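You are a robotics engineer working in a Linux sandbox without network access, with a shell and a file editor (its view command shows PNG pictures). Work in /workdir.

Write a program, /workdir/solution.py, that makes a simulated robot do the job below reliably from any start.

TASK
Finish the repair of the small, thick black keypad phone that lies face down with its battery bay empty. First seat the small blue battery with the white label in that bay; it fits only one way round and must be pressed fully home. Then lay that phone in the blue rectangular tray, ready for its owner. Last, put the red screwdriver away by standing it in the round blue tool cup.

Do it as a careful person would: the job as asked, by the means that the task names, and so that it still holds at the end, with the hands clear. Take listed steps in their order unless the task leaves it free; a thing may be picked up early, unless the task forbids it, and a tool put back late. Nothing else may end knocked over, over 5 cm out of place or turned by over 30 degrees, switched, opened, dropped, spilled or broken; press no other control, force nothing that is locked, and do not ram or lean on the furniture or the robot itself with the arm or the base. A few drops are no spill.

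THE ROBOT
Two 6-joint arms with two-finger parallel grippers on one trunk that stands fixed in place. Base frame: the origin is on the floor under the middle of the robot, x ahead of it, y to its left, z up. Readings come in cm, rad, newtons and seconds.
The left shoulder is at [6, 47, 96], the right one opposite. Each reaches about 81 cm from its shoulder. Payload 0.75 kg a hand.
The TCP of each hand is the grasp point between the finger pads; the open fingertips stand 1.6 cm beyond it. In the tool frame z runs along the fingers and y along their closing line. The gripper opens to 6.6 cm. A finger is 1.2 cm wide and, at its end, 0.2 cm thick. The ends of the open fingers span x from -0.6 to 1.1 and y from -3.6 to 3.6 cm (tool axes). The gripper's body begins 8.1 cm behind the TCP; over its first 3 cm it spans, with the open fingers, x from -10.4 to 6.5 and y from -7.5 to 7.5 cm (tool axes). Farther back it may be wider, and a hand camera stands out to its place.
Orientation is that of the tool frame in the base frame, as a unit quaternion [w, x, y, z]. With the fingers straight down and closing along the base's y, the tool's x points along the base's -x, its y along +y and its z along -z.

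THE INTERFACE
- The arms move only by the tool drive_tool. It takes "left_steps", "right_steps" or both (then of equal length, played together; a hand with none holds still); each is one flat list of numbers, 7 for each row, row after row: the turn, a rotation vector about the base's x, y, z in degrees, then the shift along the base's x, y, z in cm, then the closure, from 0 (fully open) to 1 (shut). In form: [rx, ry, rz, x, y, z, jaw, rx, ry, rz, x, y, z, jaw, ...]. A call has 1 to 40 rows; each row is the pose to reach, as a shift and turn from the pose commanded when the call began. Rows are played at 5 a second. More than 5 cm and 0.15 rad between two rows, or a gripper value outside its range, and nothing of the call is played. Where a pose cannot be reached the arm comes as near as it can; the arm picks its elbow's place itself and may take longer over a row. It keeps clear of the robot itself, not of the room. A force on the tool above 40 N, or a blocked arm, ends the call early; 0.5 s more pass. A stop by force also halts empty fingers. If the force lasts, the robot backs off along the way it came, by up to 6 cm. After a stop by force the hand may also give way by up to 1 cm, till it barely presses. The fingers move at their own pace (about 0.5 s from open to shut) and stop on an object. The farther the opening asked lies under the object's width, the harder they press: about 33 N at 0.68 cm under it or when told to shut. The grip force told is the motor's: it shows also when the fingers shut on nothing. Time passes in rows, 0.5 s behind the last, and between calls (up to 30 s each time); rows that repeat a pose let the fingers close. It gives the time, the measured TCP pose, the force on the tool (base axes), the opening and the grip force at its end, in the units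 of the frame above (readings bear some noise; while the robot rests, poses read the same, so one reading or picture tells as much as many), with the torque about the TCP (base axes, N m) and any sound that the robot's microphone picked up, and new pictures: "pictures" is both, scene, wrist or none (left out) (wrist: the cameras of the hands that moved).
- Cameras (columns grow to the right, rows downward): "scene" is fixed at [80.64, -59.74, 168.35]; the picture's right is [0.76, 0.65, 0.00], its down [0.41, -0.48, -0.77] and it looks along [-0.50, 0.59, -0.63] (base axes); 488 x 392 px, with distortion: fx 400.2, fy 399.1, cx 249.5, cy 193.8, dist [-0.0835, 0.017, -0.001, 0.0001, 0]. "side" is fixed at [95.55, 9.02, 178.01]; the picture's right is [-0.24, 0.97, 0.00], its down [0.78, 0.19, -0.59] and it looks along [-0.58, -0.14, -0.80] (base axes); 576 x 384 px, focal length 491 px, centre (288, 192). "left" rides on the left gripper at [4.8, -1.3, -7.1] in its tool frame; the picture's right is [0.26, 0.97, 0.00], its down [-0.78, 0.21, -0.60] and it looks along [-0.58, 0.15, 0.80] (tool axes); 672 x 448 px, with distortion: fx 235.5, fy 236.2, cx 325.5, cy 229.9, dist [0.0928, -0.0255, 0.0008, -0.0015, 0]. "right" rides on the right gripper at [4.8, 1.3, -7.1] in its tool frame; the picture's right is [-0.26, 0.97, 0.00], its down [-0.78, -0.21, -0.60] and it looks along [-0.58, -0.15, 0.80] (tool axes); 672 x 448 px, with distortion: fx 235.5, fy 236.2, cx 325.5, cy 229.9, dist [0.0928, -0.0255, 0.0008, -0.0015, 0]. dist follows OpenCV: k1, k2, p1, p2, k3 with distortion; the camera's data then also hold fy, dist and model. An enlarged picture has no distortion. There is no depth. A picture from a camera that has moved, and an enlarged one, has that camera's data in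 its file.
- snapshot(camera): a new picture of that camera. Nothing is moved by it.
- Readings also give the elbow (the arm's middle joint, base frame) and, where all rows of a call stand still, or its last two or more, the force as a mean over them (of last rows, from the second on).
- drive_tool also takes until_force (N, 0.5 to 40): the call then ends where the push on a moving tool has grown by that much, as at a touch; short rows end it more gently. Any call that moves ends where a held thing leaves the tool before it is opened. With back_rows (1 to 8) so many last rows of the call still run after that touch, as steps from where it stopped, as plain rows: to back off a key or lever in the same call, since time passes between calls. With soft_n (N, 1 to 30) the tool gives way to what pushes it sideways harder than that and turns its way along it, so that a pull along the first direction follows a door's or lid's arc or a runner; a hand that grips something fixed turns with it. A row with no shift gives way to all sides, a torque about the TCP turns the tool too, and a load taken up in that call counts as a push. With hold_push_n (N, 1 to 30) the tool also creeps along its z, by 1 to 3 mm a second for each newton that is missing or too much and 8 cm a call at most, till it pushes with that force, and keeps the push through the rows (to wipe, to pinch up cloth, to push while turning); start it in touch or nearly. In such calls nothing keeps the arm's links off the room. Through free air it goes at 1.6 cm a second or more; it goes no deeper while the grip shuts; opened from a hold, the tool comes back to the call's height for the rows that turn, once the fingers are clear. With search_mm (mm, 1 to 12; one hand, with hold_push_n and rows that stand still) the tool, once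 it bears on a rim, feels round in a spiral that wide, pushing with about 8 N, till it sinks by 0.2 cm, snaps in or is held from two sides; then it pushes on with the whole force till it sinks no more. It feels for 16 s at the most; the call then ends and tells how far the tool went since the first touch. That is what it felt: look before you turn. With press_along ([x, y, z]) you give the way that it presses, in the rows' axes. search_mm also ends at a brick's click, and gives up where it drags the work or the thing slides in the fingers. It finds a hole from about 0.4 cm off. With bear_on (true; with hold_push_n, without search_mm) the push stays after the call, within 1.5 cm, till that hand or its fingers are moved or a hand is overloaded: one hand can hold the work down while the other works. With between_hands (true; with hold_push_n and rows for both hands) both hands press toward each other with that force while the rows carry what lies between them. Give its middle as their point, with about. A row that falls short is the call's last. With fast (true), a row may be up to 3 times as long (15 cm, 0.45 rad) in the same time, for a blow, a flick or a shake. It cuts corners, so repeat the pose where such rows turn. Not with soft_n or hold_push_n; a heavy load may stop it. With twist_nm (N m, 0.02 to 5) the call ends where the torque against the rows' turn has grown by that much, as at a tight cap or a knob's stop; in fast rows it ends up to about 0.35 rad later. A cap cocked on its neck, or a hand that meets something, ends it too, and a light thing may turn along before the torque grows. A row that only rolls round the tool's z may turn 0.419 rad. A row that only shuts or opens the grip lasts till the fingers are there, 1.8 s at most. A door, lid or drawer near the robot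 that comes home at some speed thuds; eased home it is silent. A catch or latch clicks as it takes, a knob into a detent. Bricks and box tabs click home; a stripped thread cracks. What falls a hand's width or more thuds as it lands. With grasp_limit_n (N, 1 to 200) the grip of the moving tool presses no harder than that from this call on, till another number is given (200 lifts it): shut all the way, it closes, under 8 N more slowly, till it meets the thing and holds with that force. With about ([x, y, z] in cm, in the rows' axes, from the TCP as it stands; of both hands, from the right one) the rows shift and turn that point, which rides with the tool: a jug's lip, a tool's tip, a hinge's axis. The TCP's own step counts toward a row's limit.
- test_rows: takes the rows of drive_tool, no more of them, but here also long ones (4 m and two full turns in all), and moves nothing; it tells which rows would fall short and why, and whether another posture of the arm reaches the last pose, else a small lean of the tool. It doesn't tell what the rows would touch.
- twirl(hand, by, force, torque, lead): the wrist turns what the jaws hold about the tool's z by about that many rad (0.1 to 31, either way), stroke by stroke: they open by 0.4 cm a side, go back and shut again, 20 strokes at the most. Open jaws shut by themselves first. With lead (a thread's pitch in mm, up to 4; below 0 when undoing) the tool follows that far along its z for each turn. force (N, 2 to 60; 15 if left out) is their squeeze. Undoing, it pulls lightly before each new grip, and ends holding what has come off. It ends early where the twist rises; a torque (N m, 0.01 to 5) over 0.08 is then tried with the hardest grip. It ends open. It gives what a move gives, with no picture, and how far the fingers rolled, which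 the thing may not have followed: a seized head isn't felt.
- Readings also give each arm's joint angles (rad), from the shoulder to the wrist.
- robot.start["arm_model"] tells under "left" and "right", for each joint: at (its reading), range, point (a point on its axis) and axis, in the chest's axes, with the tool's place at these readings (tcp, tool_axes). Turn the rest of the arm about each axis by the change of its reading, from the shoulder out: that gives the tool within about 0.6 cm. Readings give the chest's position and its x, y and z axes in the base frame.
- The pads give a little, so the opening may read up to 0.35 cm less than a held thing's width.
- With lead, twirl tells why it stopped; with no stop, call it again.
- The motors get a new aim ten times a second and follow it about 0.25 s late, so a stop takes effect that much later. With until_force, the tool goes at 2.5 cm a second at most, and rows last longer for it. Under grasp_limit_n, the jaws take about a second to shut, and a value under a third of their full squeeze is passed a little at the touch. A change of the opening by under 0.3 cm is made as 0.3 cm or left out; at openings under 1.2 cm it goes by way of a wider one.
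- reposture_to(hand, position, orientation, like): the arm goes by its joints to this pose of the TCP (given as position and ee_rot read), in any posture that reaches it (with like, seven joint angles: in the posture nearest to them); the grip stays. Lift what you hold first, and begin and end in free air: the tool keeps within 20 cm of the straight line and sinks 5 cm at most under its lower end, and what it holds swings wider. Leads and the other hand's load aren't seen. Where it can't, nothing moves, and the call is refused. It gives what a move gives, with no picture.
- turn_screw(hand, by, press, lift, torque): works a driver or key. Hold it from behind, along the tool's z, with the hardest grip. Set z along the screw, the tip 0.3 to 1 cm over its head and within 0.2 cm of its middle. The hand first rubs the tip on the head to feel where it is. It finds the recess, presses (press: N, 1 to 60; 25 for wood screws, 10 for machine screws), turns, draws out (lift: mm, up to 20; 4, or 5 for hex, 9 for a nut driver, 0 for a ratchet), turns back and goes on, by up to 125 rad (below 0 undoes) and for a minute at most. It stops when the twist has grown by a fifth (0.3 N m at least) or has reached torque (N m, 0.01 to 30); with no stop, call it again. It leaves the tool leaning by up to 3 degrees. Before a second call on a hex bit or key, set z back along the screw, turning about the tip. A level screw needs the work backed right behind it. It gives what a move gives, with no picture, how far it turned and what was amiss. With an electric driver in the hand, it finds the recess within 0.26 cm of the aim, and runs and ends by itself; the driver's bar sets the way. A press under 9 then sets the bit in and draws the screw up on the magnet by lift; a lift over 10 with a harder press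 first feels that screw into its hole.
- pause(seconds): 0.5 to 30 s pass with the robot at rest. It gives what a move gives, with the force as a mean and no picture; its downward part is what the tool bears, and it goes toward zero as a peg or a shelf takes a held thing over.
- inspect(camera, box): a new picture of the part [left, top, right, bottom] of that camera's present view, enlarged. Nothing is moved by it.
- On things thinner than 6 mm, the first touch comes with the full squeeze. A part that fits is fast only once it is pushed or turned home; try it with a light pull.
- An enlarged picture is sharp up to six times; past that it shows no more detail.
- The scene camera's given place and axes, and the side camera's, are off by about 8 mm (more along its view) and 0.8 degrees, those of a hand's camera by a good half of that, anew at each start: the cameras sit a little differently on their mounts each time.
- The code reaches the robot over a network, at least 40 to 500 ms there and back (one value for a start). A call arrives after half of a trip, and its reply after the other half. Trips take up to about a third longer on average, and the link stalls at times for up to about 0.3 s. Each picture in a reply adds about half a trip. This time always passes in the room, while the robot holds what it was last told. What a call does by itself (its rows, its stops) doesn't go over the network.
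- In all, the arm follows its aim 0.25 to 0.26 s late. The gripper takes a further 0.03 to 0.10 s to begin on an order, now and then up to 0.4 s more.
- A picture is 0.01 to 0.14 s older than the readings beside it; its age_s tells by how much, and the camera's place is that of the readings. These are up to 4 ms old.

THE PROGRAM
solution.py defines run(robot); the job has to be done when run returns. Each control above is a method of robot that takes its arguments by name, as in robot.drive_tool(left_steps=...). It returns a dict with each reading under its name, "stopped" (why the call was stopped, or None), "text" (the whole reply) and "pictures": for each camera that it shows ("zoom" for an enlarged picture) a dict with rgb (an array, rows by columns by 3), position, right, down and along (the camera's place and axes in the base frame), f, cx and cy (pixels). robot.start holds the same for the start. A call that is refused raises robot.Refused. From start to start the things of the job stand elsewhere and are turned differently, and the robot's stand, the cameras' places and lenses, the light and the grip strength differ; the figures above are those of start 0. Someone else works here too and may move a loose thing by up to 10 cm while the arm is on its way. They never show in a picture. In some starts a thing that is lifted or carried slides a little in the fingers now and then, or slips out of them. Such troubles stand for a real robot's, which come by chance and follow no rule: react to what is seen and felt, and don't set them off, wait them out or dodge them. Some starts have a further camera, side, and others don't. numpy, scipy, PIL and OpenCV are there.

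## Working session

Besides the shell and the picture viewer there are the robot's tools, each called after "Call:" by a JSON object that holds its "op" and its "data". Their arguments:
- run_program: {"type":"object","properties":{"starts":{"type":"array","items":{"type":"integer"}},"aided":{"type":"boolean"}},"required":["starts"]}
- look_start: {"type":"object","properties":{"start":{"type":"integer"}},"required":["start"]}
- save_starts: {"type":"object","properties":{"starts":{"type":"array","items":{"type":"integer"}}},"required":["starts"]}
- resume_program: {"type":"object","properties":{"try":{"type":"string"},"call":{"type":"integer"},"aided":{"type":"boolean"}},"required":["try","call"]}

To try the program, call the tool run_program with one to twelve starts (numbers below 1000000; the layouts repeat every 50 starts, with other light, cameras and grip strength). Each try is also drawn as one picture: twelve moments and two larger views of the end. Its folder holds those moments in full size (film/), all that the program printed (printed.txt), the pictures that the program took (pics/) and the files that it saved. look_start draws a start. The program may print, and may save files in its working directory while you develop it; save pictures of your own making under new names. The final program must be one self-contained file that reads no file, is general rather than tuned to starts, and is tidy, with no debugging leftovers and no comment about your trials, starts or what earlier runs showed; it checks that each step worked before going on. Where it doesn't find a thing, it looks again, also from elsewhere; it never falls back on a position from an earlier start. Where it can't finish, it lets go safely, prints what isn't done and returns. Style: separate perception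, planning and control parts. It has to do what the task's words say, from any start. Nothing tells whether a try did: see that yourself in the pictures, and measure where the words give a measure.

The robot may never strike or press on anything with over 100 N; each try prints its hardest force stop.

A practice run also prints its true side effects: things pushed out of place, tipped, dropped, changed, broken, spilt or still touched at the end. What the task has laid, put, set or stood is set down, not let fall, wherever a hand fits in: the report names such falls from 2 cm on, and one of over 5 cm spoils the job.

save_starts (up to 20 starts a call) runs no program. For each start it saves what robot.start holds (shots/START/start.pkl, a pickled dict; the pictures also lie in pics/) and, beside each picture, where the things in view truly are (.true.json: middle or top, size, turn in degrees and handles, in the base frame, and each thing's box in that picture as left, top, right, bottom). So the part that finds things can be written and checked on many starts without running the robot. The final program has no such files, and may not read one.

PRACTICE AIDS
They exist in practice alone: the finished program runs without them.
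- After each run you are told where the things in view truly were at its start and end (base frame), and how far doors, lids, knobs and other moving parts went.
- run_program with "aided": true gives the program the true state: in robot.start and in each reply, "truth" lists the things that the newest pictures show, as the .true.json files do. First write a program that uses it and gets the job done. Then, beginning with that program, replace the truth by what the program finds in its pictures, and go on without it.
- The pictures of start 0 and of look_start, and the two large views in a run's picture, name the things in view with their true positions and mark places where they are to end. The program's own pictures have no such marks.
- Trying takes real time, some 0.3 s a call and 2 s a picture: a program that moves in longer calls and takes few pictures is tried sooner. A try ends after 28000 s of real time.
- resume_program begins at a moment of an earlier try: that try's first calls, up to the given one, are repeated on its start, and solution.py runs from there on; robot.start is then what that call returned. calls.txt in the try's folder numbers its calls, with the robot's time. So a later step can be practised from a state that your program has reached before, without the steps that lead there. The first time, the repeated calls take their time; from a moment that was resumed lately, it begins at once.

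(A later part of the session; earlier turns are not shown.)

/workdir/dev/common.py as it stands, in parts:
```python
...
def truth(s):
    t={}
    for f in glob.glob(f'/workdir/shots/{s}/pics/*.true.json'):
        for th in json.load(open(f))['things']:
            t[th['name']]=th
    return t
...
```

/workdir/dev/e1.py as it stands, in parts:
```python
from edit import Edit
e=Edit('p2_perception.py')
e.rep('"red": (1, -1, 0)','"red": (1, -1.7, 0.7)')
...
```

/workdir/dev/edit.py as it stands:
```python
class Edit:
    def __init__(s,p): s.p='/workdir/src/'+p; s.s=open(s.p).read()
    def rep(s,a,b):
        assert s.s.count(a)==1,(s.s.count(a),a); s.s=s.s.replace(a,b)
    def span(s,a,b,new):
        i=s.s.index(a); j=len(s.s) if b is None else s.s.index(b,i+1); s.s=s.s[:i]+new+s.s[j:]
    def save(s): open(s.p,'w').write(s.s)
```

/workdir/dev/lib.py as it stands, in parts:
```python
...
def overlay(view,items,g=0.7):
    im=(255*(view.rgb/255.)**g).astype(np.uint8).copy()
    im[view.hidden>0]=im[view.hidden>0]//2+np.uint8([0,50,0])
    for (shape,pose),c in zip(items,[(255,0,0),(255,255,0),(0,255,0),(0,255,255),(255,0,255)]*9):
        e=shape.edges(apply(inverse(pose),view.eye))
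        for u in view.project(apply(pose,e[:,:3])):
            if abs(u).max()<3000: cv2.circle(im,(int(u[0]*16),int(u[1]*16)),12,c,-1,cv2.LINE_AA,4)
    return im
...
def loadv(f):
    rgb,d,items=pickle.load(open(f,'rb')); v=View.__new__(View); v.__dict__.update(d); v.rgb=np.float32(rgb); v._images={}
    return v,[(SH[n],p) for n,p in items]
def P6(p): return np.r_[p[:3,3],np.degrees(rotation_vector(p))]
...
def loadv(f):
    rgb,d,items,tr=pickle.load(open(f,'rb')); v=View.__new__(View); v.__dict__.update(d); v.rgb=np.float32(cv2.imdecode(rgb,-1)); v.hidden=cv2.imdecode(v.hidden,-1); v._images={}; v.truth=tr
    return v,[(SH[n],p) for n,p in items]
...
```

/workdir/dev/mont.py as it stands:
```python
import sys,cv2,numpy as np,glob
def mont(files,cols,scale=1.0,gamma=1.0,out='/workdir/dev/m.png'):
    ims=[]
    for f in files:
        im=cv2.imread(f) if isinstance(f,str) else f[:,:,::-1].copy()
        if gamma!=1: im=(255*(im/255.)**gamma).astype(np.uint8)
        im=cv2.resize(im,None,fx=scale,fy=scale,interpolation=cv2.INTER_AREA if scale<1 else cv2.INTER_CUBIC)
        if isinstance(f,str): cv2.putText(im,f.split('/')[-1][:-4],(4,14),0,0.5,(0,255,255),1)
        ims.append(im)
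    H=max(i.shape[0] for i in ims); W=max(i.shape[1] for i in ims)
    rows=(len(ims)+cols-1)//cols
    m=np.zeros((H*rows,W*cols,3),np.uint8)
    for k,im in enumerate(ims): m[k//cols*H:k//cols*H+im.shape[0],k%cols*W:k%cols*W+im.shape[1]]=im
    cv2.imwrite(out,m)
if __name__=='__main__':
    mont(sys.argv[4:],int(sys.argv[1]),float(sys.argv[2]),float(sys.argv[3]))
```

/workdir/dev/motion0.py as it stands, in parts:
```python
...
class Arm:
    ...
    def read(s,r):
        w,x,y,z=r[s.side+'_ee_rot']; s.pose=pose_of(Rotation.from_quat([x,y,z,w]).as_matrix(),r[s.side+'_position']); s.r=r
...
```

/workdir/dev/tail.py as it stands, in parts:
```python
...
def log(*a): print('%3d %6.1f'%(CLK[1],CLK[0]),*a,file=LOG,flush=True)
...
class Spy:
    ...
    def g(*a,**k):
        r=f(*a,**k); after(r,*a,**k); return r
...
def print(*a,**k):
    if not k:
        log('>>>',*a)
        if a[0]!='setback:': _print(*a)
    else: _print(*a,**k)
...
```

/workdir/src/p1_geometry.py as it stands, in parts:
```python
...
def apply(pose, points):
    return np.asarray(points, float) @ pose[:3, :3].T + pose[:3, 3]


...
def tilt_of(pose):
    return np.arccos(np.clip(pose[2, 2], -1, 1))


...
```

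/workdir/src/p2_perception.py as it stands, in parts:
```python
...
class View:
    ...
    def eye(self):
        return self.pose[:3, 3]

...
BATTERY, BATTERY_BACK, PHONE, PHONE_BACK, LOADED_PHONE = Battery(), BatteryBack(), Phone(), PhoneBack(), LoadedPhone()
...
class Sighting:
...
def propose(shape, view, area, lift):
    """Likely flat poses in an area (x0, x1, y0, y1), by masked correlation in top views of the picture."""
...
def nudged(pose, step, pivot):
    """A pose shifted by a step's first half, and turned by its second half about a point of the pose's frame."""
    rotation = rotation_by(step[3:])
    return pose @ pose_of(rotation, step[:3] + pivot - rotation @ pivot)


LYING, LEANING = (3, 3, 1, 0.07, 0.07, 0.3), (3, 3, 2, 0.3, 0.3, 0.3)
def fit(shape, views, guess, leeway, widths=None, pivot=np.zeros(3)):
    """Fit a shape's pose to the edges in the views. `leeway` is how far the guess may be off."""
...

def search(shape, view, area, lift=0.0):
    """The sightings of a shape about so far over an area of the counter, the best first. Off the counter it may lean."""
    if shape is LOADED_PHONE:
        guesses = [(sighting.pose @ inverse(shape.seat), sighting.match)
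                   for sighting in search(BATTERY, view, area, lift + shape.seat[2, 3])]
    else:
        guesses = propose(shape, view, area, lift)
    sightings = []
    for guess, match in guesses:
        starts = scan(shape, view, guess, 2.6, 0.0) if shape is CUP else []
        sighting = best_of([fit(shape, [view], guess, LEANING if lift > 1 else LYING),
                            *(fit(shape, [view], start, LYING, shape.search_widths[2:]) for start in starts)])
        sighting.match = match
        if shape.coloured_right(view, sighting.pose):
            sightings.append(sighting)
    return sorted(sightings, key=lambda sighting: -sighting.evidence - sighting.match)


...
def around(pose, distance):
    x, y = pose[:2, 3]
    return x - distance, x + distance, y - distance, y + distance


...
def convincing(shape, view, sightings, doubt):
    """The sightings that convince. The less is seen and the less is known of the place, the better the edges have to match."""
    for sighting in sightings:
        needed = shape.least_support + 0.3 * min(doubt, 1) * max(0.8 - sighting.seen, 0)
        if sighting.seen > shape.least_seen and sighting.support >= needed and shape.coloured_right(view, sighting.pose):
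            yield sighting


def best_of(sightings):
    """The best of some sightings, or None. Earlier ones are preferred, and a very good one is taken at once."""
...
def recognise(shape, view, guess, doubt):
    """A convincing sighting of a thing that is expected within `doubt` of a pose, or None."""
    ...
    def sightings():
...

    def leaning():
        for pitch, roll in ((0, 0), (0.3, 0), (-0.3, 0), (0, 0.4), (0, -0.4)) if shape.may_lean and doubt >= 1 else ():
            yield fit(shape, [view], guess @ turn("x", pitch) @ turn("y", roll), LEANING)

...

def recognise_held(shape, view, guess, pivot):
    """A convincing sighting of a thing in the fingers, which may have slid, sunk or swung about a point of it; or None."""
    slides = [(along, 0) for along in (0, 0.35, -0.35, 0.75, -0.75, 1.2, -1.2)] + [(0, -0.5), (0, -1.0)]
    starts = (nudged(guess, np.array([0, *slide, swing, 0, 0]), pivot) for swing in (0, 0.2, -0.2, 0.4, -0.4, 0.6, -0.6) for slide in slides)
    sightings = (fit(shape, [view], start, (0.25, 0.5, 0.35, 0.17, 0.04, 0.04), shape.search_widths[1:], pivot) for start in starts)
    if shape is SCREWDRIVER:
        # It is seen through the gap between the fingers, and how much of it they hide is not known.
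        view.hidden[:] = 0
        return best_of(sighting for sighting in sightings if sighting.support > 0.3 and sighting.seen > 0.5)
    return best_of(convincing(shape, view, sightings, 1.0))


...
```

```bash
cd /workdir; for d in runs/059*; do echo $d; sed -n '/OFFSET/,$p' $d/log.txt | grep ">>> [Os]\|FORCE\|STOPPED\|DRAG\|GRIP 5\|TRAY\|FAIL" | cut -c1-130 | awk '{k=$3$4$5$6; if(k!=p)print; p=k}' | head -24; done
```

```text
runs/059_start653
126  186.4 >>> OFFSET [ 2.61 -2.28  4.4   0.    0.   -6.43]
130  194.9 >>> setback: injected
137  202.8 TRAY False [  2.63  -2.43   3.47   0.36  -0.15 173.39]
156  229.4   GRIP 5.12
175  259.1 TRAY True [ -0.08  -0.     0.4    1.06  -0.7  179.95]
runs/059_start655
 85  143.3 >>> OFFSET [ 0.37 -1.04  4.4   0.    0.   -4.91]
 89  151.6 >>> setback: injected
 96  160.9 TRAY True [  0.98  -0.26   0.44  -0.29   0.14 177.46]
100  164.9 TRAY True [  0.99  -0.25   0.44  -0.21  -0.03 177.52]
runs/059_start657
 91  141.7 >>> OFFSET [-0.83 -4.25  4.4   0.    0.   -8.6 ]
 95  148.8 >>> setback: injected
 98  150.3 v035_Loaded_FAIL doubt 2.0
 99  150.3 v036_Loaded_FAIL doubt 2.0
100  150.3 v037_Loaded_FAIL doubt 2.0
102  150.3 v038_Loaded_FAIL doubt 2.0
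107  164.9 TRAY False [ -1.68  -1.73   2.03  -0.22  23.78 172.75]
111  169.7 DRAG phone with its battery [-0.79  2.28 -0.  ] [  32.67   14.13   91.95   10.17  -15.05 -121.1 ] tilt 15
123  192.1 TRAY True [ -0.56  -0.36   0.44   0.17  -0.43 179.23]
runs/059_start658
 96  172.2 >>> OFFSET [-3.29 -1.98  4.4   0.    0.   -6.76]
100  180.7 >>> setback: injected
103  182.5 v034_Loaded_FAIL doubt 2.0
104  182.5 v035_Loaded_FAIL doubt 2.0
109  192.4 TRAY False [ -3.15  -1.99   3.55   0.92  -0.55 172.64]
127  217.1   GRIP 5.12
144  242.1 TRAY True [ -0.09   0.02   0.42   1.22   0.07 179.71]
runs/059_start661
 93  148.5 >>> OFFSET [ 0.12  3.81  4.4   0.    0.   -2.34]
 97  157.4 >>> setback: injected
100  159.3 v031_Loaded_FAIL doubt 2.0
101  159.3 v032_Loaded_FAIL doubt 2.0
102  159.3 v033_Loaded_FAIL doubt 2.0
119  194.0 TRAY False [ -0.03   2.12   2.18   0.35 -26.69 178.  ]
123  198.8 DRAG phone with its battery [ 0.68  2.01 -0.  ] [ 38.98  21.35  92.19 -16.95   2.8  -19.34] tilt 17
135  223.3 TRAY True [ -0.11   0.29   0.4   -1.07  -0.41 179.65]
runs/059_start667
296  436.9 >>> OFFSET [-1.    2.29  4.4   0.    0.   -2.48]
300  445.5 >>> setback: injected
304  446.9 v085_Loaded_FAIL doubt 2.0
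309  454.3 v088_Loaded_FAIL doubt 2.104633510241014
313  454.3 v090_Loaded_FAIL doubt 2.0
316  462.3 v092_Loaded_FAIL doubt 2.500156709150588
320  462.3 v094_Loaded_FAIL doubt 2.0
321  462.3 v095_Loaded_FAIL doubt 2.0
324  472.7 v097_Loaded_FAIL doubt 3.0353611578527873
328  472.7 v099_Loaded_FAIL doubt 2.0
329  472.7 v100_Loaded_FAIL doubt 2.0
330  485.7 >>> setback: the phone with its battery cannot be seen from near
337  494.0 v104_Loaded_FAIL doubt 2.1353501186277595
341  494.0 v106_Loaded_FAIL doubt 2.0
344  502.3 v108_Loaded_FAIL doubt 2.483421008269306
348  502.3 v110_Loaded_FAIL doubt 2.0
349  502.3 v111_Loaded_FAIL doubt 2.0
352  512.8 v113_Loaded_FAIL doubt 3.055979007684937
356  522.6 >>> setback: the phone with its battery cannot be seen from near
363  531.3 v118_Loaded_FAIL doubt 2.1197769035248073
365  531.3 v119_Loaded_FAIL doubt 2.0
368  531.3 v121_Loaded_FAIL doubt 2.0
369  531.3 v122_Loaded_FAIL doubt 2.0
370  531.3 v123_Loaded_FAIL doubt 2.0
runs/059_start670
 99  156.3 >>> OFFSET [ 3.78  5.17  4.4   0.    0.   -0.92]
103  167.2 >>> setback: injected
106  168.7 v037_Loaded_FAIL doubt 2.0
112  177.8 TRAY False [ 4.31  4.93  3.61  0.44 -0.15 -2.64]
133  202.9   GRIP 5.13
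145  220.4 FORCE left [2.6, -1.5, 15.9]
151  228.1 TRAY True [-0.14 -0.16  0.39 -0.28 -0.32  0.51]
runs/059_start671
128  214.2 >>> OFFSET [ 3.91  4.35  4.4   0.    0.   -7.82]
132  222.4 >>> setback: injected
139  229.9 TRAY False [ 4.27  4.36  3.55 -0.13 -0.19 -9.11]
156  249.9   GRIP 5.12
173  273.6 TRAY True [ 0.08 -0.05  0.38 -0.18 -0.53  0.26]
```

```bash
cd /workdir; d=runs/059_start667; grep ">>>\|DRAG" $d/log.txt | cut -c1-140; sed -n '/OFFSET/,$p' $d/log.txt | grep "v[0-9]\|TRAY" | cut -c1-170 | head -16; cd dev;  python - <<'EOF'
from lib import *
import glob
ims=[]
for n in ('v085','v087','v088','v090','v092','v097'):
    f=glob.glob('../runs/059_start667/%s*'%n)[0]
    v,it=loadv(f); ims.append(overlay(v,it[:1])); print(f,P6(it[0][1]), v.truth.get('keypad phone'))
mont(ims,3,0.6)
EOF
```

```text
 65  116.8 >>> setback: the battery slipped out of the fingers
 92  147.5 >>> setback: the phone slipped out of the fingers
104  160.3 DRAG battery [ 1.5 -2.6  0. ] [ 36.32 -12.7   90.     0.     0.   -60.59] tilt 0
196  288.9 >>> setback: the phone with its battery slipped out of the fingers
222  318.1 >>> setback: the phone with its battery slipped out of the fingers
254  367.3 >>> setback: the phone with its battery slipped out of the fingers
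296  436.9 >>> OFFSET [-1.    2.29  4.4   0.    0.   -2.48]
300  445.5 >>> setback: injected
330  485.7 >>> setback: the phone with its battery cannot be seen from near
356  522.6 >>> setback: the phone with its battery cannot be seen from near
384  558.7 DRAG phone with its battery [ 1.09 -0.89 -0.  ] [33.48 26.07 91.99 15.    3.68 26.58] tilt 15
401  585.6 >>> Done: the battery is home, the phone lies in the tray and the screwdriver stands in the cup.
304  446.9 v085_Loaded_FAIL doubt 2.0
305  446.9 v086_Loaded doubt 2.0 sup 0.72 seen 0.95 delta [ 0.1   0.43  0.31 -1.19  0.94  0.62] TRUE err (-2.4 1.4 7.4) foot 90.3
308  454.3 v087_Tray doubt 2.520126900634267 sup 1.00 seen 0.73 delta [-0.26 -0.16  0.09 -0.14  0.61  0.33] TRUE err (-0.2 0.1 -179.7) foot 90.0
309  454.3 v088_Loaded_FAIL doubt 2.104633510241014
311  454.3 v089_Loaded doubt 2.0 sup 0.75 seen 1.00 delta [ 0.39 -0.48  1.17 -1.06  0.33  0.69] TRUE err (-2.3 1.3 7.2) foot 90.3
313  454.3 v090_Loaded_FAIL doubt 2.0
315  462.3 v091_Tray doubt 2.915082154004617 sup 0.95 seen 0.79 delta [-0.03  0.05 -0.01  0.11 -0.11 -0.12] TRUE err (-0.2 0.2 179.8) foot 90.0
316  462.3 v092_Loaded_FAIL doubt 2.500156709150588
318  462.3 v093_Loaded doubt 2.0 sup 0.73 seen 0.97 delta [ 0.35 -0.35  1.01 -0.47 -0.07  0.41] TRUE err (-2.0 1.1 7.3) foot 90.3
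320  462.3 v094_Loaded_FAIL doubt 2.0
321  462.3 v095_Loaded_FAIL doubt 2.0
323  472.7 v096_Tray doubt 3.422182738029172 sup 0.94 seen 0.82 delta [-0.07 -0.03  0.02  0.01  0.14 -0.2 ] TRUE err (-0.3 0.1 179.8) foot 90.0
324  472.7 v097_Loaded_FAIL doubt 3.0353611578527873
326  472.7 v098_Loaded doubt 2.0 sup 0.73 seen 1.00 delta [-0.07  0.94 -0.17 -1.45  2.02  0.75] TRUE err (-3.0 1.9 7.5) foot 90.3
328  472.7 v099_Loaded_FAIL doubt 2.0
329  472.7 v100_Loaded_FAIL doubt 2.0
../runs/059_start667/v085_Loaded_FAIL.pkl [31.19 26.22 89.49 -3.55  2.22 34.59] {'name': 'keypad phone', 'centre': [33.8, 25.7, 92.7], 'size': [5.2, 12.2, 1.4], 'yaw': 26.0, 'tilt': 16, 'foot_top_z': [90.3, 95.0]}
../runs/059_start667/v087_Tray.pkl [34.59 25.13 90.09 -0.29  0.56 29.29] {'name': 'keypad phone', 'centre': [33.8, 25.7, 92.7], 'size': [5.2, 12.2, 1.4], 'yaw': 26.0, 'tilt': 16, 'foot_top_z': [90.3, 95.0]}
../runs/059_start667/v088_Loaded_FAIL.pkl [32.11 27.89 91.13 -0.86  5.62 33.3 ] {'name': 'keypad phone', 'centre': [33.8, 25.7, 92.7], 'size': [5.2, 12.2, 1.4], 'yaw': 26.0, 'tilt': 16, 'foot_top_z': [90.3, 95.0]}
../runs/059_start667/v090_Loaded_FAIL.pkl [ 31.62  23.4   92.29   8.09   0.18 112.73] {'name': 'keypad phone', 'centre': [33.8, 25.7, 92.7], 'size': [5.2, 12.2, 1.4], 'yaw': 26.0, 'tilt': 16, 'foot_top_z': [90.3, 95.0]}
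../runs/059_start667/v092_Loaded_FAIL.pkl [32.06 27.91 91.13 -0.86  5.62 33.3 ] {'name': 'keypad phone', 'centre': [33.8, 25.7, 92.7], 'size': [5.2, 12.2, 1.4], 'yaw': 26.0, 'tilt': 16, 'foot_top_z': [90.3, 95.0]}
../runs/059_start667/v097_Loaded_FAIL.pkl [32.05 27.88 91.13 -0.86  5.62 33.3 ] {'name': 'keypad phone', 'centre': [33.8, 25.7, 92.7], 'size': [5.2, 12.2, 1.4], 'yaw': 26.0, 'tilt': 16, 'foot_top_z': [90.3, 95.0]}
```

View /workdir/dev/m.png

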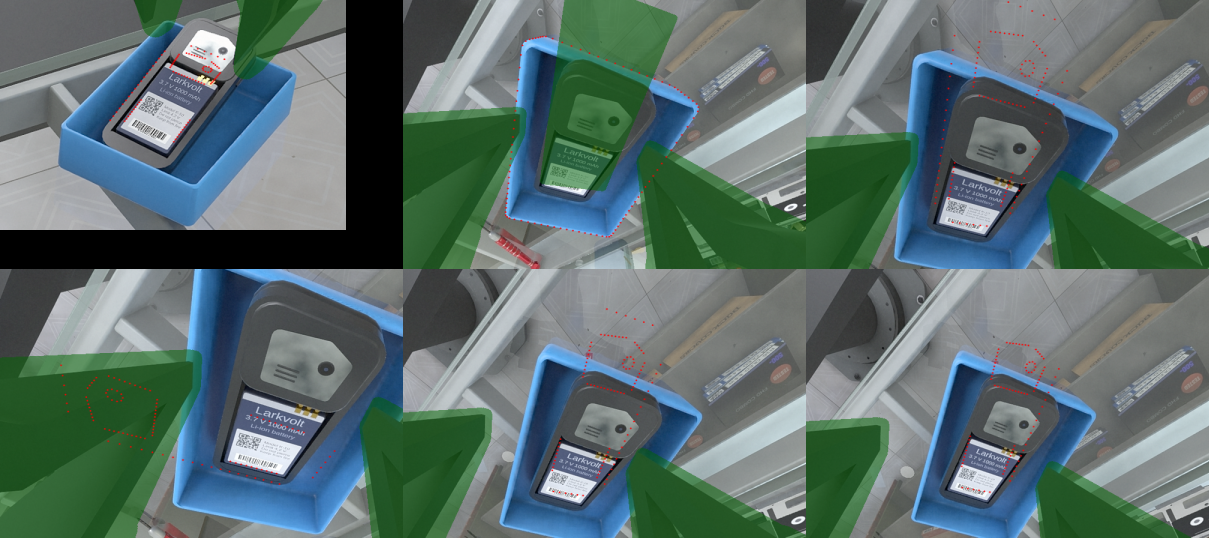

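```bash
cd /workdir/dev; cat > t_lean.py <<'EOF'
from lib import *
import re
tot=ok=0; T=0
for d in sorted(glob.glob('../runs/059*'))+sorted(glob.glob('../runs/06*')):
    L=open(d+'/log.txt').read()
    if 'injected' not in L: continue
    part=L.split('injected')[1]; part=re.split('DRAG|GRIP 5',part)[0]
    for n,doubt in re.findall(r'(v\d+_Loaded\w*) doubt ([\d.]+)',part):
        v,it=loadv('%s/%s.pkl'%(d,n)); t=v.truth.get('keypad phone'); t0=time.time()
        s=recognise(LOADED_PHONE,v,it[1][1],float(doubt)); T+=time.time()-t0; tot+=1
        good=s is not None and abs(np.degrees(tilt_of(s.pose))-t.get('tilt',0))<6
        ok+=good
        if not good or len(sys.argv)>1: print(d[-3:],n,'fixed' if v.eye[2]>140 else 'hand',None if s is None else ('%.2f %.2f tilt %.0f/%s'%(s.support,s.seen,np.degrees(tilt_of(s.pose)),t.get('tilt')),apply(s.pose,(0,0,.7))-t['centre']))
print(ok,tot,T)
EOF
python t_lean.py
```

```text
657 v035_Loaded_FAIL hand None
657 v036_Loaded_FAIL hand None
657 v037_Loaded_FAIL hand None
657 v038_Loaded_FAIL fixed None
658 v034_Loaded_FAIL hand None
658 v035_Loaded_FAIL hand None
661 v031_Loaded_FAIL hand None
661 v032_Loaded_FAIL hand None
661 v033_Loaded_FAIL hand None
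667 v085_Loaded_FAIL fixed None
667 v086_Loaded fixed ('0.76 0.95 tilt 6/16', array([-2.22,  1.36, -0.78]))
667 v088_Loaded_FAIL hand None
667 v089_Loaded fixed ('0.77 1.00 tilt 5/16', array([-2.11,  1.27, -0.69]))
667 v090_Loaded_FAIL hand None
667 v092_Loaded_FAIL hand None
667 v093_Loaded fixed ('0.76 0.99 tilt 6/16', array([-2.39,  1.49, -0.96]))
667 v094_Loaded_FAIL hand None
667 v095_Loaded_FAIL hand None
667 v097_Loaded_FAIL hand None
667 v098_Loaded fixed ('0.75 1.00 tilt 7/16', array([-2.87,  1.84, -1.43]))
667 v099_Loaded_FAIL hand None
667 v100_Loaded_FAIL hand None
667 v102_Loaded fixed ('0.77 1.00 tilt 5/16', array([-2.04,  1.22, -0.63]))
667 v104_Loaded_FAIL hand None
667 v105_Loaded fixed ('0.76 0.95 tilt 7/16', array([-3.04,  1.97, -1.61]))
667 v106_Loaded_FAIL hand None
667 v108_Loaded_FAIL hand None
667 v109_Loaded fixed ('0.78 0.93 tilt 7/16', array([-2.92,  1.88, -1.49]))
667 v110_Loaded_FAIL hand None
667 v111_Loaded_FAIL hand None
667 v114_Loaded fixed ('0.76 1.00 tilt 7/16', array([-2.84,  1.83, -1.4 ]))
667 v116_Loaded fixed ('0.74 1.00 tilt 6/16', array([-2.2 ,  1.35, -0.75]))
667 v118_Loaded_FAIL hand None
667 v119_Loaded_FAIL fixed ('0.72 0.94 tilt 6/16', array([-2.75,  1.77, -1.3 ]))
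667 v120_Loaded fixed ('0.75 0.93 tilt 6/16', array([-2.13,  1.28, -0.71]))
667 v121_Loaded_FAIL hand None
667 v122_Loaded_FAIL hand None
667 v123_Loaded_FAIL hand None
667 v125_Loaded_FAIL hand None
667 v126_Loaded fixed ('0.74 0.97 tilt 5/16', array([-2.15,  1.32, -0.72]))
667 v127_Loaded_FAIL hand None
670 v037_Loaded_FAIL hand None
33 75 74.38764834403992
```

```bash
cd /workdir/dev; python - <<'EOF'
from edit import Edit
e=Edit('p2_perception.py')
e.rep('''def search(shape, view, area, lift=0.0):''','''def leaning_fits(shape, view, guess):
    """Fits that start from a guess as it is, and pitched or rolled about the middle of its top."""
    top = np.array([0, 0, shape.layers[-1]])
    for pitch, roll in ((0, 0), (0.3, 0), (-0.3, 0), (0, 0.4), (0, -0.4)):
        yield fit(shape, [view], nudged(guess, np.array([0, 0, 0, pitch, roll, 0]), top), LEANING, pivot=top)


def search(shape, view, area, lift=0.0):''')
e.rep('''        sighting.match = match
''','''        if shape.may_lean and 0.4 < sighting.support < 0.9 and (lift > 1 or shape is LOADED_PHONE):
            sighting = best_of([sighting, *leaning_fits(shape, view, sighting.pose)])
        sighting.match = match
''')
e.span('''    def leaning():''','''def recognise_held(''','''    leaning = leaning_fits(shape, view, guess) if shape.may_lean and doubt >= 1 else ()
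    return best_of(convincing(shape, view, sightings(), doubt)) or best_of(convincing(shape, view, leaning, doubt))


''')
e.save()
EOF
python t_lean.py
```

```text
657 v035_Loaded_FAIL hand None
657 v036_Loaded_FAIL hand None
657 v037_Loaded_FAIL hand None
657 v038_Loaded_FAIL fixed None
658 v034_Loaded_FAIL hand None
658 v035_Loaded_FAIL hand None
661 v031_Loaded_FAIL hand None
661 v032_Loaded_FAIL hand None
661 v033_Loaded_FAIL hand None
667 v088_Loaded_FAIL hand None
667 v089_Loaded fixed ('0.77 1.00 tilt 5/16', array([-2.11,  1.27, -0.69]))
667 v090_Loaded_FAIL hand None
667 v092_Loaded_FAIL hand None
667 v094_Loaded_FAIL hand None
667 v095_Loaded_FAIL hand None
667 v097_Loaded_FAIL hand None
667 v099_Loaded_FAIL hand None
667 v100_Loaded_FAIL hand None
667 v104_Loaded_FAIL hand None
667 v106_Loaded_FAIL hand None
667 v108_Loaded_FAIL hand None
667 v110_Loaded_FAIL hand None
667 v111_Loaded_FAIL hand None
667 v118_Loaded_FAIL hand None
667 v121_Loaded_FAIL hand None
667 v122_Loaded_FAIL hand None
667 v123_Loaded_FAIL hand None
667 v125_Loaded_FAIL hand None
667 v126_Loaded fixed ('0.74 0.97 tilt 5/16', array([-2.15,  1.32, -0.72]))
667 v127_Loaded_FAIL hand None
670 v037_Loaded_FAIL hand None
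44 75 99.67624950408936
```

```bash
cd /workdir/dev; python - <<'EOF'
from lib import *
ims=[]
for d,n in (('657','v035'),('657','v037'),('657','v038'),('658','v034'),('661','v031'),('667','v088'),('667','v092'),('667','v090'),('670','v037')):
    f=glob.glob('../runs/059_start%s/%s*'%(d,n))[0]
    v,it=loadv(f); g=it[1][1]; t=v.truth['keypad phone']; print(d,n,P6(g),t['centre'],t['yaw'],t.get('tilt'))
    lift=g[2,3]-90; A=around(g,4.5)
    for l in (lift,1.4,3.0):
        pr=propose(BATTERY,v,A,l+.87); ss=search(BATTERY,v,A,l+.87); s2=search(LOADED_PHONE,v,A,l)
        print('   lift %.1f'%l,[round(m,2) for _,m in pr],[(round(s.support,2),round(np.degrees(tilt_of(s.pose)))) for s in ss[:2]],[(round(s.support,2),round(s.seen,2),round(np.degrees(tilt_of(s.pose)))) for s in s2[:2]])
    ims.append(overlay(v,it[:1]))
mont(ims,3,0.55)
EOF
```

```text
657 v035 [ 27.84  13.5   88.75  -3.33   1.33 146.64] [32.8, 13.9, 92.8] -123.0 16
   lift -1.3 [0.72, 0.7, 0.69, 0.69, 0.66] [(0.53, 2), (0.48, 3)] [(0.39, np.float64(0.54), 2), (0.36, np.float64(0.34), 3)]
   lift 1.4 [0.75, 0.67, 0.64, 0.56, 0.54] [(1.0, 16), (0.59, 20)] [(0.57, np.float64(0.34), 37), (0.84, np.float64(0.37), 16)]
   lift 3.0 [0.63, 0.59, 0.57] [(0.49, 13), (0.46, 12)] [(0.35, np.float64(0.28), 2)]
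657 v037 [ 30.04  13.78  92.03   6.9  -14.59 142.55] [32.5, 13.9, 92.7] -122.0 16
   lift 2.0 [0.68, 0.67, 0.65, 0.64, 0.58] [(0.55, 37), (0.58, 20)] [(0.56, np.float64(0.28), 37)]
   lift 1.4 [0.71, 0.68, 0.66, 0.64, 0.57] [(0.58, 20), (0.48, 5)] [(0.5, np.float64(0.28), 5)]
   lift 3.0 [0.65, 0.63, 0.61, 0.57, 0.54] [(0.49, 16), (0.41, 10)] [(0.46, np.float64(0.28), 21), (0.29, np.float64(0.77), 6)]
657 v038 [ 32.34  19.04  90.1    1.77  -1.91 -20.21] [32.5, 13.9, 92.7] -122.0 16
   lift 0.1 [0.71, 0.69, 0.65, 0.62, 0.6] [(0.45, 2), (0.41, 2)] [(0.37, np.float64(0.0), 2), (0.35, np.float64(0.89), 5)]
   lift 1.4 [0.7, 0.69, 0.62, 0.61, 0.48] [(1.0, 16), (0.82, 19)] [(0.9, np.float64(0.82), 15), (0.57, np.float64(0.0), 20)]
   lift 3.0 [0.68, 0.6, 0.6, 0.48] [(0.78, 36), (0.62, 17)] [(0.29, np.float64(0.99), 16), (0.2, np.float64(0.83), 4)]
658 v034 [ 39.61  21.26  88.24   2.64  -2.67 -37.37] [39.9, 23.8, 94.2] -38.0 0
   lift -1.8 [0.64, 0.63, 0.63, 0.62, 0.61] [(0.68, 1), (0.65, 2)] [(0.69, np.float64(0.27), 0), (0.31, np.float64(1.0), 2)]
   lift 1.4 [0.66, 0.66, 0.64, 0.58, 0.58] [(1.0, 0), (0.64, 0)] [(0.97, np.float64(0.8), 1), (0.65, np.float64(0.26), 3)]
   lift 3.0 [0.79, 0.72, 0.69, 0.63, 0.61] [(1.0, 0), (0.86, 7)] [(0.96, np.float64(0.8), 1), (0.65, np.float64(0.26), 1)]
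661 v031 [34.7  18.67 88.52  1.91 -0.43 70.51] [38.9, 21.5, 92.8] -20.0 17
   lift -1.5 [0.76, 0.75, 0.71, 0.69, 0.69] [(0.55, 1), (0.52, 1)] [(0.68, np.float64(0.28), 13), (0.31, np.float64(0.57), 0)]
   lift 1.4 [0.77, 0.76, 0.74, 0.71, 0.65] [(1.0, 18), (0.67, 30)] [(0.56, np.float64(0.38), 17), (0.32, np.float64(0.71), 12)]
   lift 3.0 [0.83, 0.82, 0.82, 0.7, 0.7] [(1.0, 18), (0.76, 30)] [(0.66, np.float64(0.11), 50), (0.22, np.float64(0.56), 36)]
667 v088 [32.11 27.89 91.13 -0.86  5.62 33.3 ] [33.8, 25.7, 92.7] 26.0 16
   lift 1.1 [0.69, 0.69, 0.63, 0.61, 0.61] [(0.73, 20), (0.64, 18)] [(0.54, np.float64(0.27), 20), (0.45, np.float64(0.54), 18)]
   lift 1.4 [0.68, 0.68, 0.62, 0.62, 0.62] [(0.7, 20), (0.64, 18)] [(0.54, np.float64(0.27), 20), (0.48, np.float64(0.53), 18)]
   lift 3.0 [0.68, 0.66, 0.66, 0.64, 0.58] [(0.71, 20), (0.52, 22)] [(0.45, np.float64(0.28), 23), (0.54, np.float64(0.27), 20)]
667 v092 [32.06 27.91 91.13 -0.86  5.62 33.3 ] [33.8, 25.7, 92.7] 26.0 16
   lift 1.1 [0.76, 0.64, 0.62, 0.61, 0.6] [(0.74, 17), (0.64, 21)] [(0.51, np.float64(0.55), 19), (0.33, np.float64(0.87), 15)]
   lift 1.4 [0.77, 0.7, 0.65, 0.6, 0.6] [(0.74, 17), (0.67, 35)] [(0.51, np.float64(0.55), 19), (0.49, np.float64(0.34), 30)]
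   lift 3.0 [0.74, 0.71, 0.67, 0.63, 0.63] [(0.74, 20), (0.74, 17)] [(0.51, np.float64(0.13), 6), (0.51, np.float64(0.55), 19)]
667 v090 [ 31.62  23.4   92.29   8.09   0.18 112.73] [33.8, 25.7, 92.7] 26.0 16
   lift 2.3 [0.67, 0.66, 0.65, 0.65, 0.65] [(0.74, 19), (0.69, 18)] [(0.5, np.float64(0.28), 18), (0.4, np.float64(0.54), 28)]
   lift 1.4 [0.7, 0.67, 0.64, 0.63, 0.62] [(0.74, 19), (0.69, 18)] [(0.5, np.float64(0.28), 18), (0.38, np.float64(0.54), 28)]
   lift 3.0 [0.67, 0.65, 0.64, 0.6, 0.58] [(0.44, 2), (0.45, 9)] [(0.52, np.float64(0.43), 1), (0.29, np.float64(0.79), 14)]
670 v037 [  39.12   34.76   91.01  -13.12   -2.83 -118.66] [32.0, 29.6, 94.2] 146.0 0
   lift 1.0 [0.69, 0.68, 0.67, 0.65, 0.65] [(0.64, 23), (0.62, 23)] [(0.64, np.float64(0.27), 3), (0.57, np.float64(0.28), 18)]
   lift 1.4 [0.69, 0.68, 0.67, 0.63, 0.58] [(0.62, 23), (0.59, 26)] [(0.51, np.float64(1.0), 33), (0.68, np.float64(0.28), 11)]
   lift 3.0 [0.69, 0.67, 0.57, 0.55, 0.52] [(1.0, 2), (0.86, 4)] [(0.9, np.float64(0.49), 2), (0.5, np.float64(0.23), 4)]
```

View /workdir/dev/m.png

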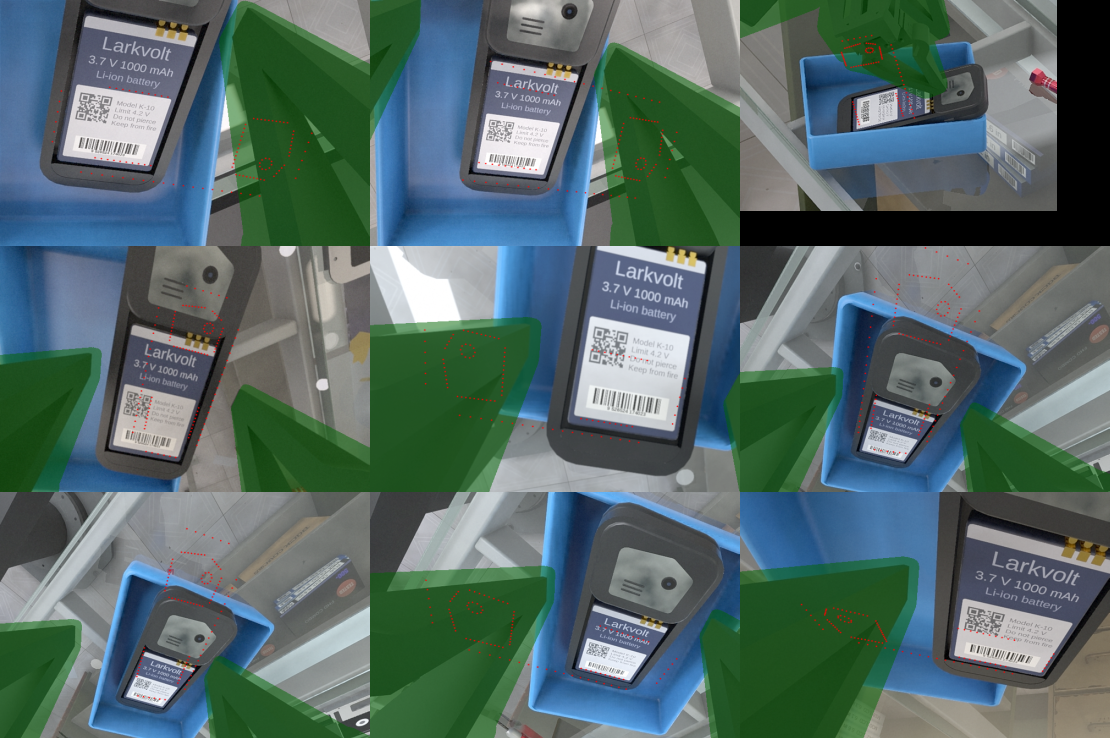

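```bash
cd /workdir; ls; ls dev dev/bak src; wc -l src/*; diff -r src dev/bak/src_057 | head -250
```

```text
__pycache__
dev
pics
runs
shots
solution.py
src
start0
dev:
a.txt
a0.txt
b.txt
b0.txt
bak
base0.py
bat_cal.pkl
build.sh
cal_bat.py
cal_cup.py
cal_fing.py
cal_ph.py
cal_phone.py
cal_phone2.py
calib.py
coarse.pkl
common.py
cuponly.py
e.py
e1.py
e2.py
edge.py
edit.py
exp1.py
exp_cup.py
faulty.py
flip.py
halfside.py
hang.py
kin.py
layouts.py
lg.sh
lib.py
m.png
m1.png
m2.png
m3.png
mont.py
motion0.py
n.py
n.txt
noside.py
o.txt
phone_cal.pkl
phone_cal2.pkl
plot.py
pm.py
rep.py
resume.py
rim.py
sv.py
t1.py
t2.py
t3.py
t4.py
t5.py
t6.py
t_444.py
t_back.py
t_back2.py
t_bayview.py
t_cam.py
t_coarse.py
t_col.py
t_cup.py
t_cupall.py
t_cupmiss.py
t_dip.py
t_edge.py
t_end.py
t_flip.py
t_h3.py
t_hang.py
t_held.py
t_held2.py
t_hem.py
t_hover.py
t_hview.py
t_lean.py
t_mask.py
t_one.py
t_plan.py
t_ray.py
t_recup.py
t_sag.py
t_sd.py
t_sd2.py
t_seat.py
t_stall.py
t_tr.py
t_tri.py
t_views.py
t_vp.py
t_wary.py
tail.py
tail0.py
vis.py

dev/bak:
final_a.py
src_016
src_017
src_018
src_019
src_020
src_021
src_027
src_030
src_032
src_034
src_035
src_040
src_042
src_049
src_052
src_057

src:
p1_geometry.py
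p2_perception.py
p3_planning.py
p4_control.py
p5_job.py
   101 src/p1_geometry.py
   715 src/p2_perception.py
   557 src/p3_planning.py
   399 src/p4_control.py
   522 src/p5_job.py
  2294 total
diff -r src/p2_perception.py dev/bak/src_057/p2_perception.py
517,523d516
< def leaning_fits(shape, view, guess):
<     """Fits that start from a guess as it is, and pitched or rolled about the middle of its top."""
<     top = np.array([0, 0, shape.layers[-1]])
<     for pitch, roll in ((0, 0), (0.3, 0), (-0.3, 0), (0, 0.4), (0, -0.4)):
<         yield fit(shape, [view], nudged(guess, np.array([0, 0, 0, pitch, roll, 0]), top), LEANING, pivot=top)
< 
< 
536,537d528
<         if shape.may_lean and 0.4 < sighting.support < 0.9 and (lift > 1 or shape is LOADED_PHONE):
<             sighting = best_of([sighting, *leaning_fits(shape, view, sighting.pose)])
626,627c617,621
<     leaning = leaning_fits(shape, view, guess) if shape.may_lean and doubt >= 1 else ()
<     return best_of(convincing(shape, view, sightings(), doubt)) or best_of(convincing(shape, view, leaning, doubt))
---
>     def leaning():
>         for pitch, roll in ((0, 0), (0.3, 0), (-0.3, 0), (0, 0.4), (0, -0.4)) if shape.may_lean and doubt >= 1 else ():
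>             yield fit(shape, [view], guess @ turn("x", pitch) @ turn("y", roll), LEANING)
> 
>     return best_of(convincing(shape, view, sightings(), doubt)) or best_of(convincing(shape, view, leaning(), doubt))
diff -r src/p3_planning.py dev/bak/src_057/p3_planning.py
355,367d354
< def has_foot_in_tray(shape, things):
<     """Whether a thing's lowest part is down in the tray."""
<     outline = apply(inverse(things[TRAY]) @ things[shape], outline_points(shape))
<     foot = outline[outline[:, 2] < outline[:, 2].min() + 0.3].mean(0)
<     return foot[2] < 2.5 and distance_to(TRAY, foot, False) == 0
< 
< 
< def hangs_in_tray(things):
<     """Whether the phone leans on the tray's rim from within, turned so that it would fit."""
<     fits = abs(np.sin(turned(things[LOADED_PHONE], things[TRAY]))) < 0.42
<     return fits and has_foot_in_tray(LOADED_PHONE, things) and not in_tray(things)
< 
< 
376,380c363,364
<     """The holds for picking a thing up where it lies, and their costs. One that doesn't lie flat takes any that fits.
< 
<     The fingers need room all the way in, so that they do not pinch the tray's wall along with the thing.
<     """
<     pose, handling = things[shape], HANDLING[shape]
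---
>     """The holds for picking a thing up where it lies, and their costs. One that doesn't lie flat takes any that fits."""
>     pose, hand = things[shape], Hand(HANDLING[shape].opening)
387,392c371,372
<     tools, hand = pose @ holds, Hand(handling.opening)
<     costs = costs + crowding(tools, hand, without(things, shape), least, pose[:3, 2])
<     usable = np.isfinite(costs) & (height_of(tools, hand) > -0.15)
<     if TRAY in neighbours_of(shape, things):
<         for opening in np.arange(handling.width, handling.opening, 0.4):
<             usable &= clearance(tools, Hand(opening), {TRAY: things[TRAY]}) > 0
---
>     costs = costs + crowding(pose @ holds, hand, without(things, shape), least, pose[:3, 2])
>     usable = np.isfinite(costs) & (height_of(pose @ holds, hand) > -0.15)
513,515d492
<     inside = has_foot_in_tray(shape, things)
<     if inside and shape is LOADED_PHONE:
<         return (things[TRAY] - things[shape])[:3, 3] * (1, 1, 0)
518c495,497
<     points, room = apply(things[shape], outline_points(shape)) * (1, 1, 0) + shifts[:, :, None], 10.0
---
>     outline = apply(things[shape], outline_points(shape))
>     foot = outline[outline[:, 2] < outline[:, 2].min() + 0.3]
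>     points, room = outline * (1, 1, 0) + shifts[:, :, None], 10.0
520c499,500
<         room = np.minimum(room, distance_to(other, apply(inverse(pose), points), inside and other is TRAY))
---
>         inside = other is TRAY and distance_to(other, apply(inverse(pose), foot), False).max() == 0
>         room = np.minimum(room, distance_to(other, apply(inverse(pose), points), inside))
diff -r src/p5_job.py dev/bak/src_057/p5_job.py
181c181
<         if not -0.55 < arm.hand.opening - handling.width < 0.1:
---
>         if abs(arm.hand.opening - handling.width + 0.1) > 0.45:
414,415d413
<         if not worker.holder(LOADED_PHONE) and hangs_in_tray(self.things):
<             worker.drag(LOADED_PHONE)
```

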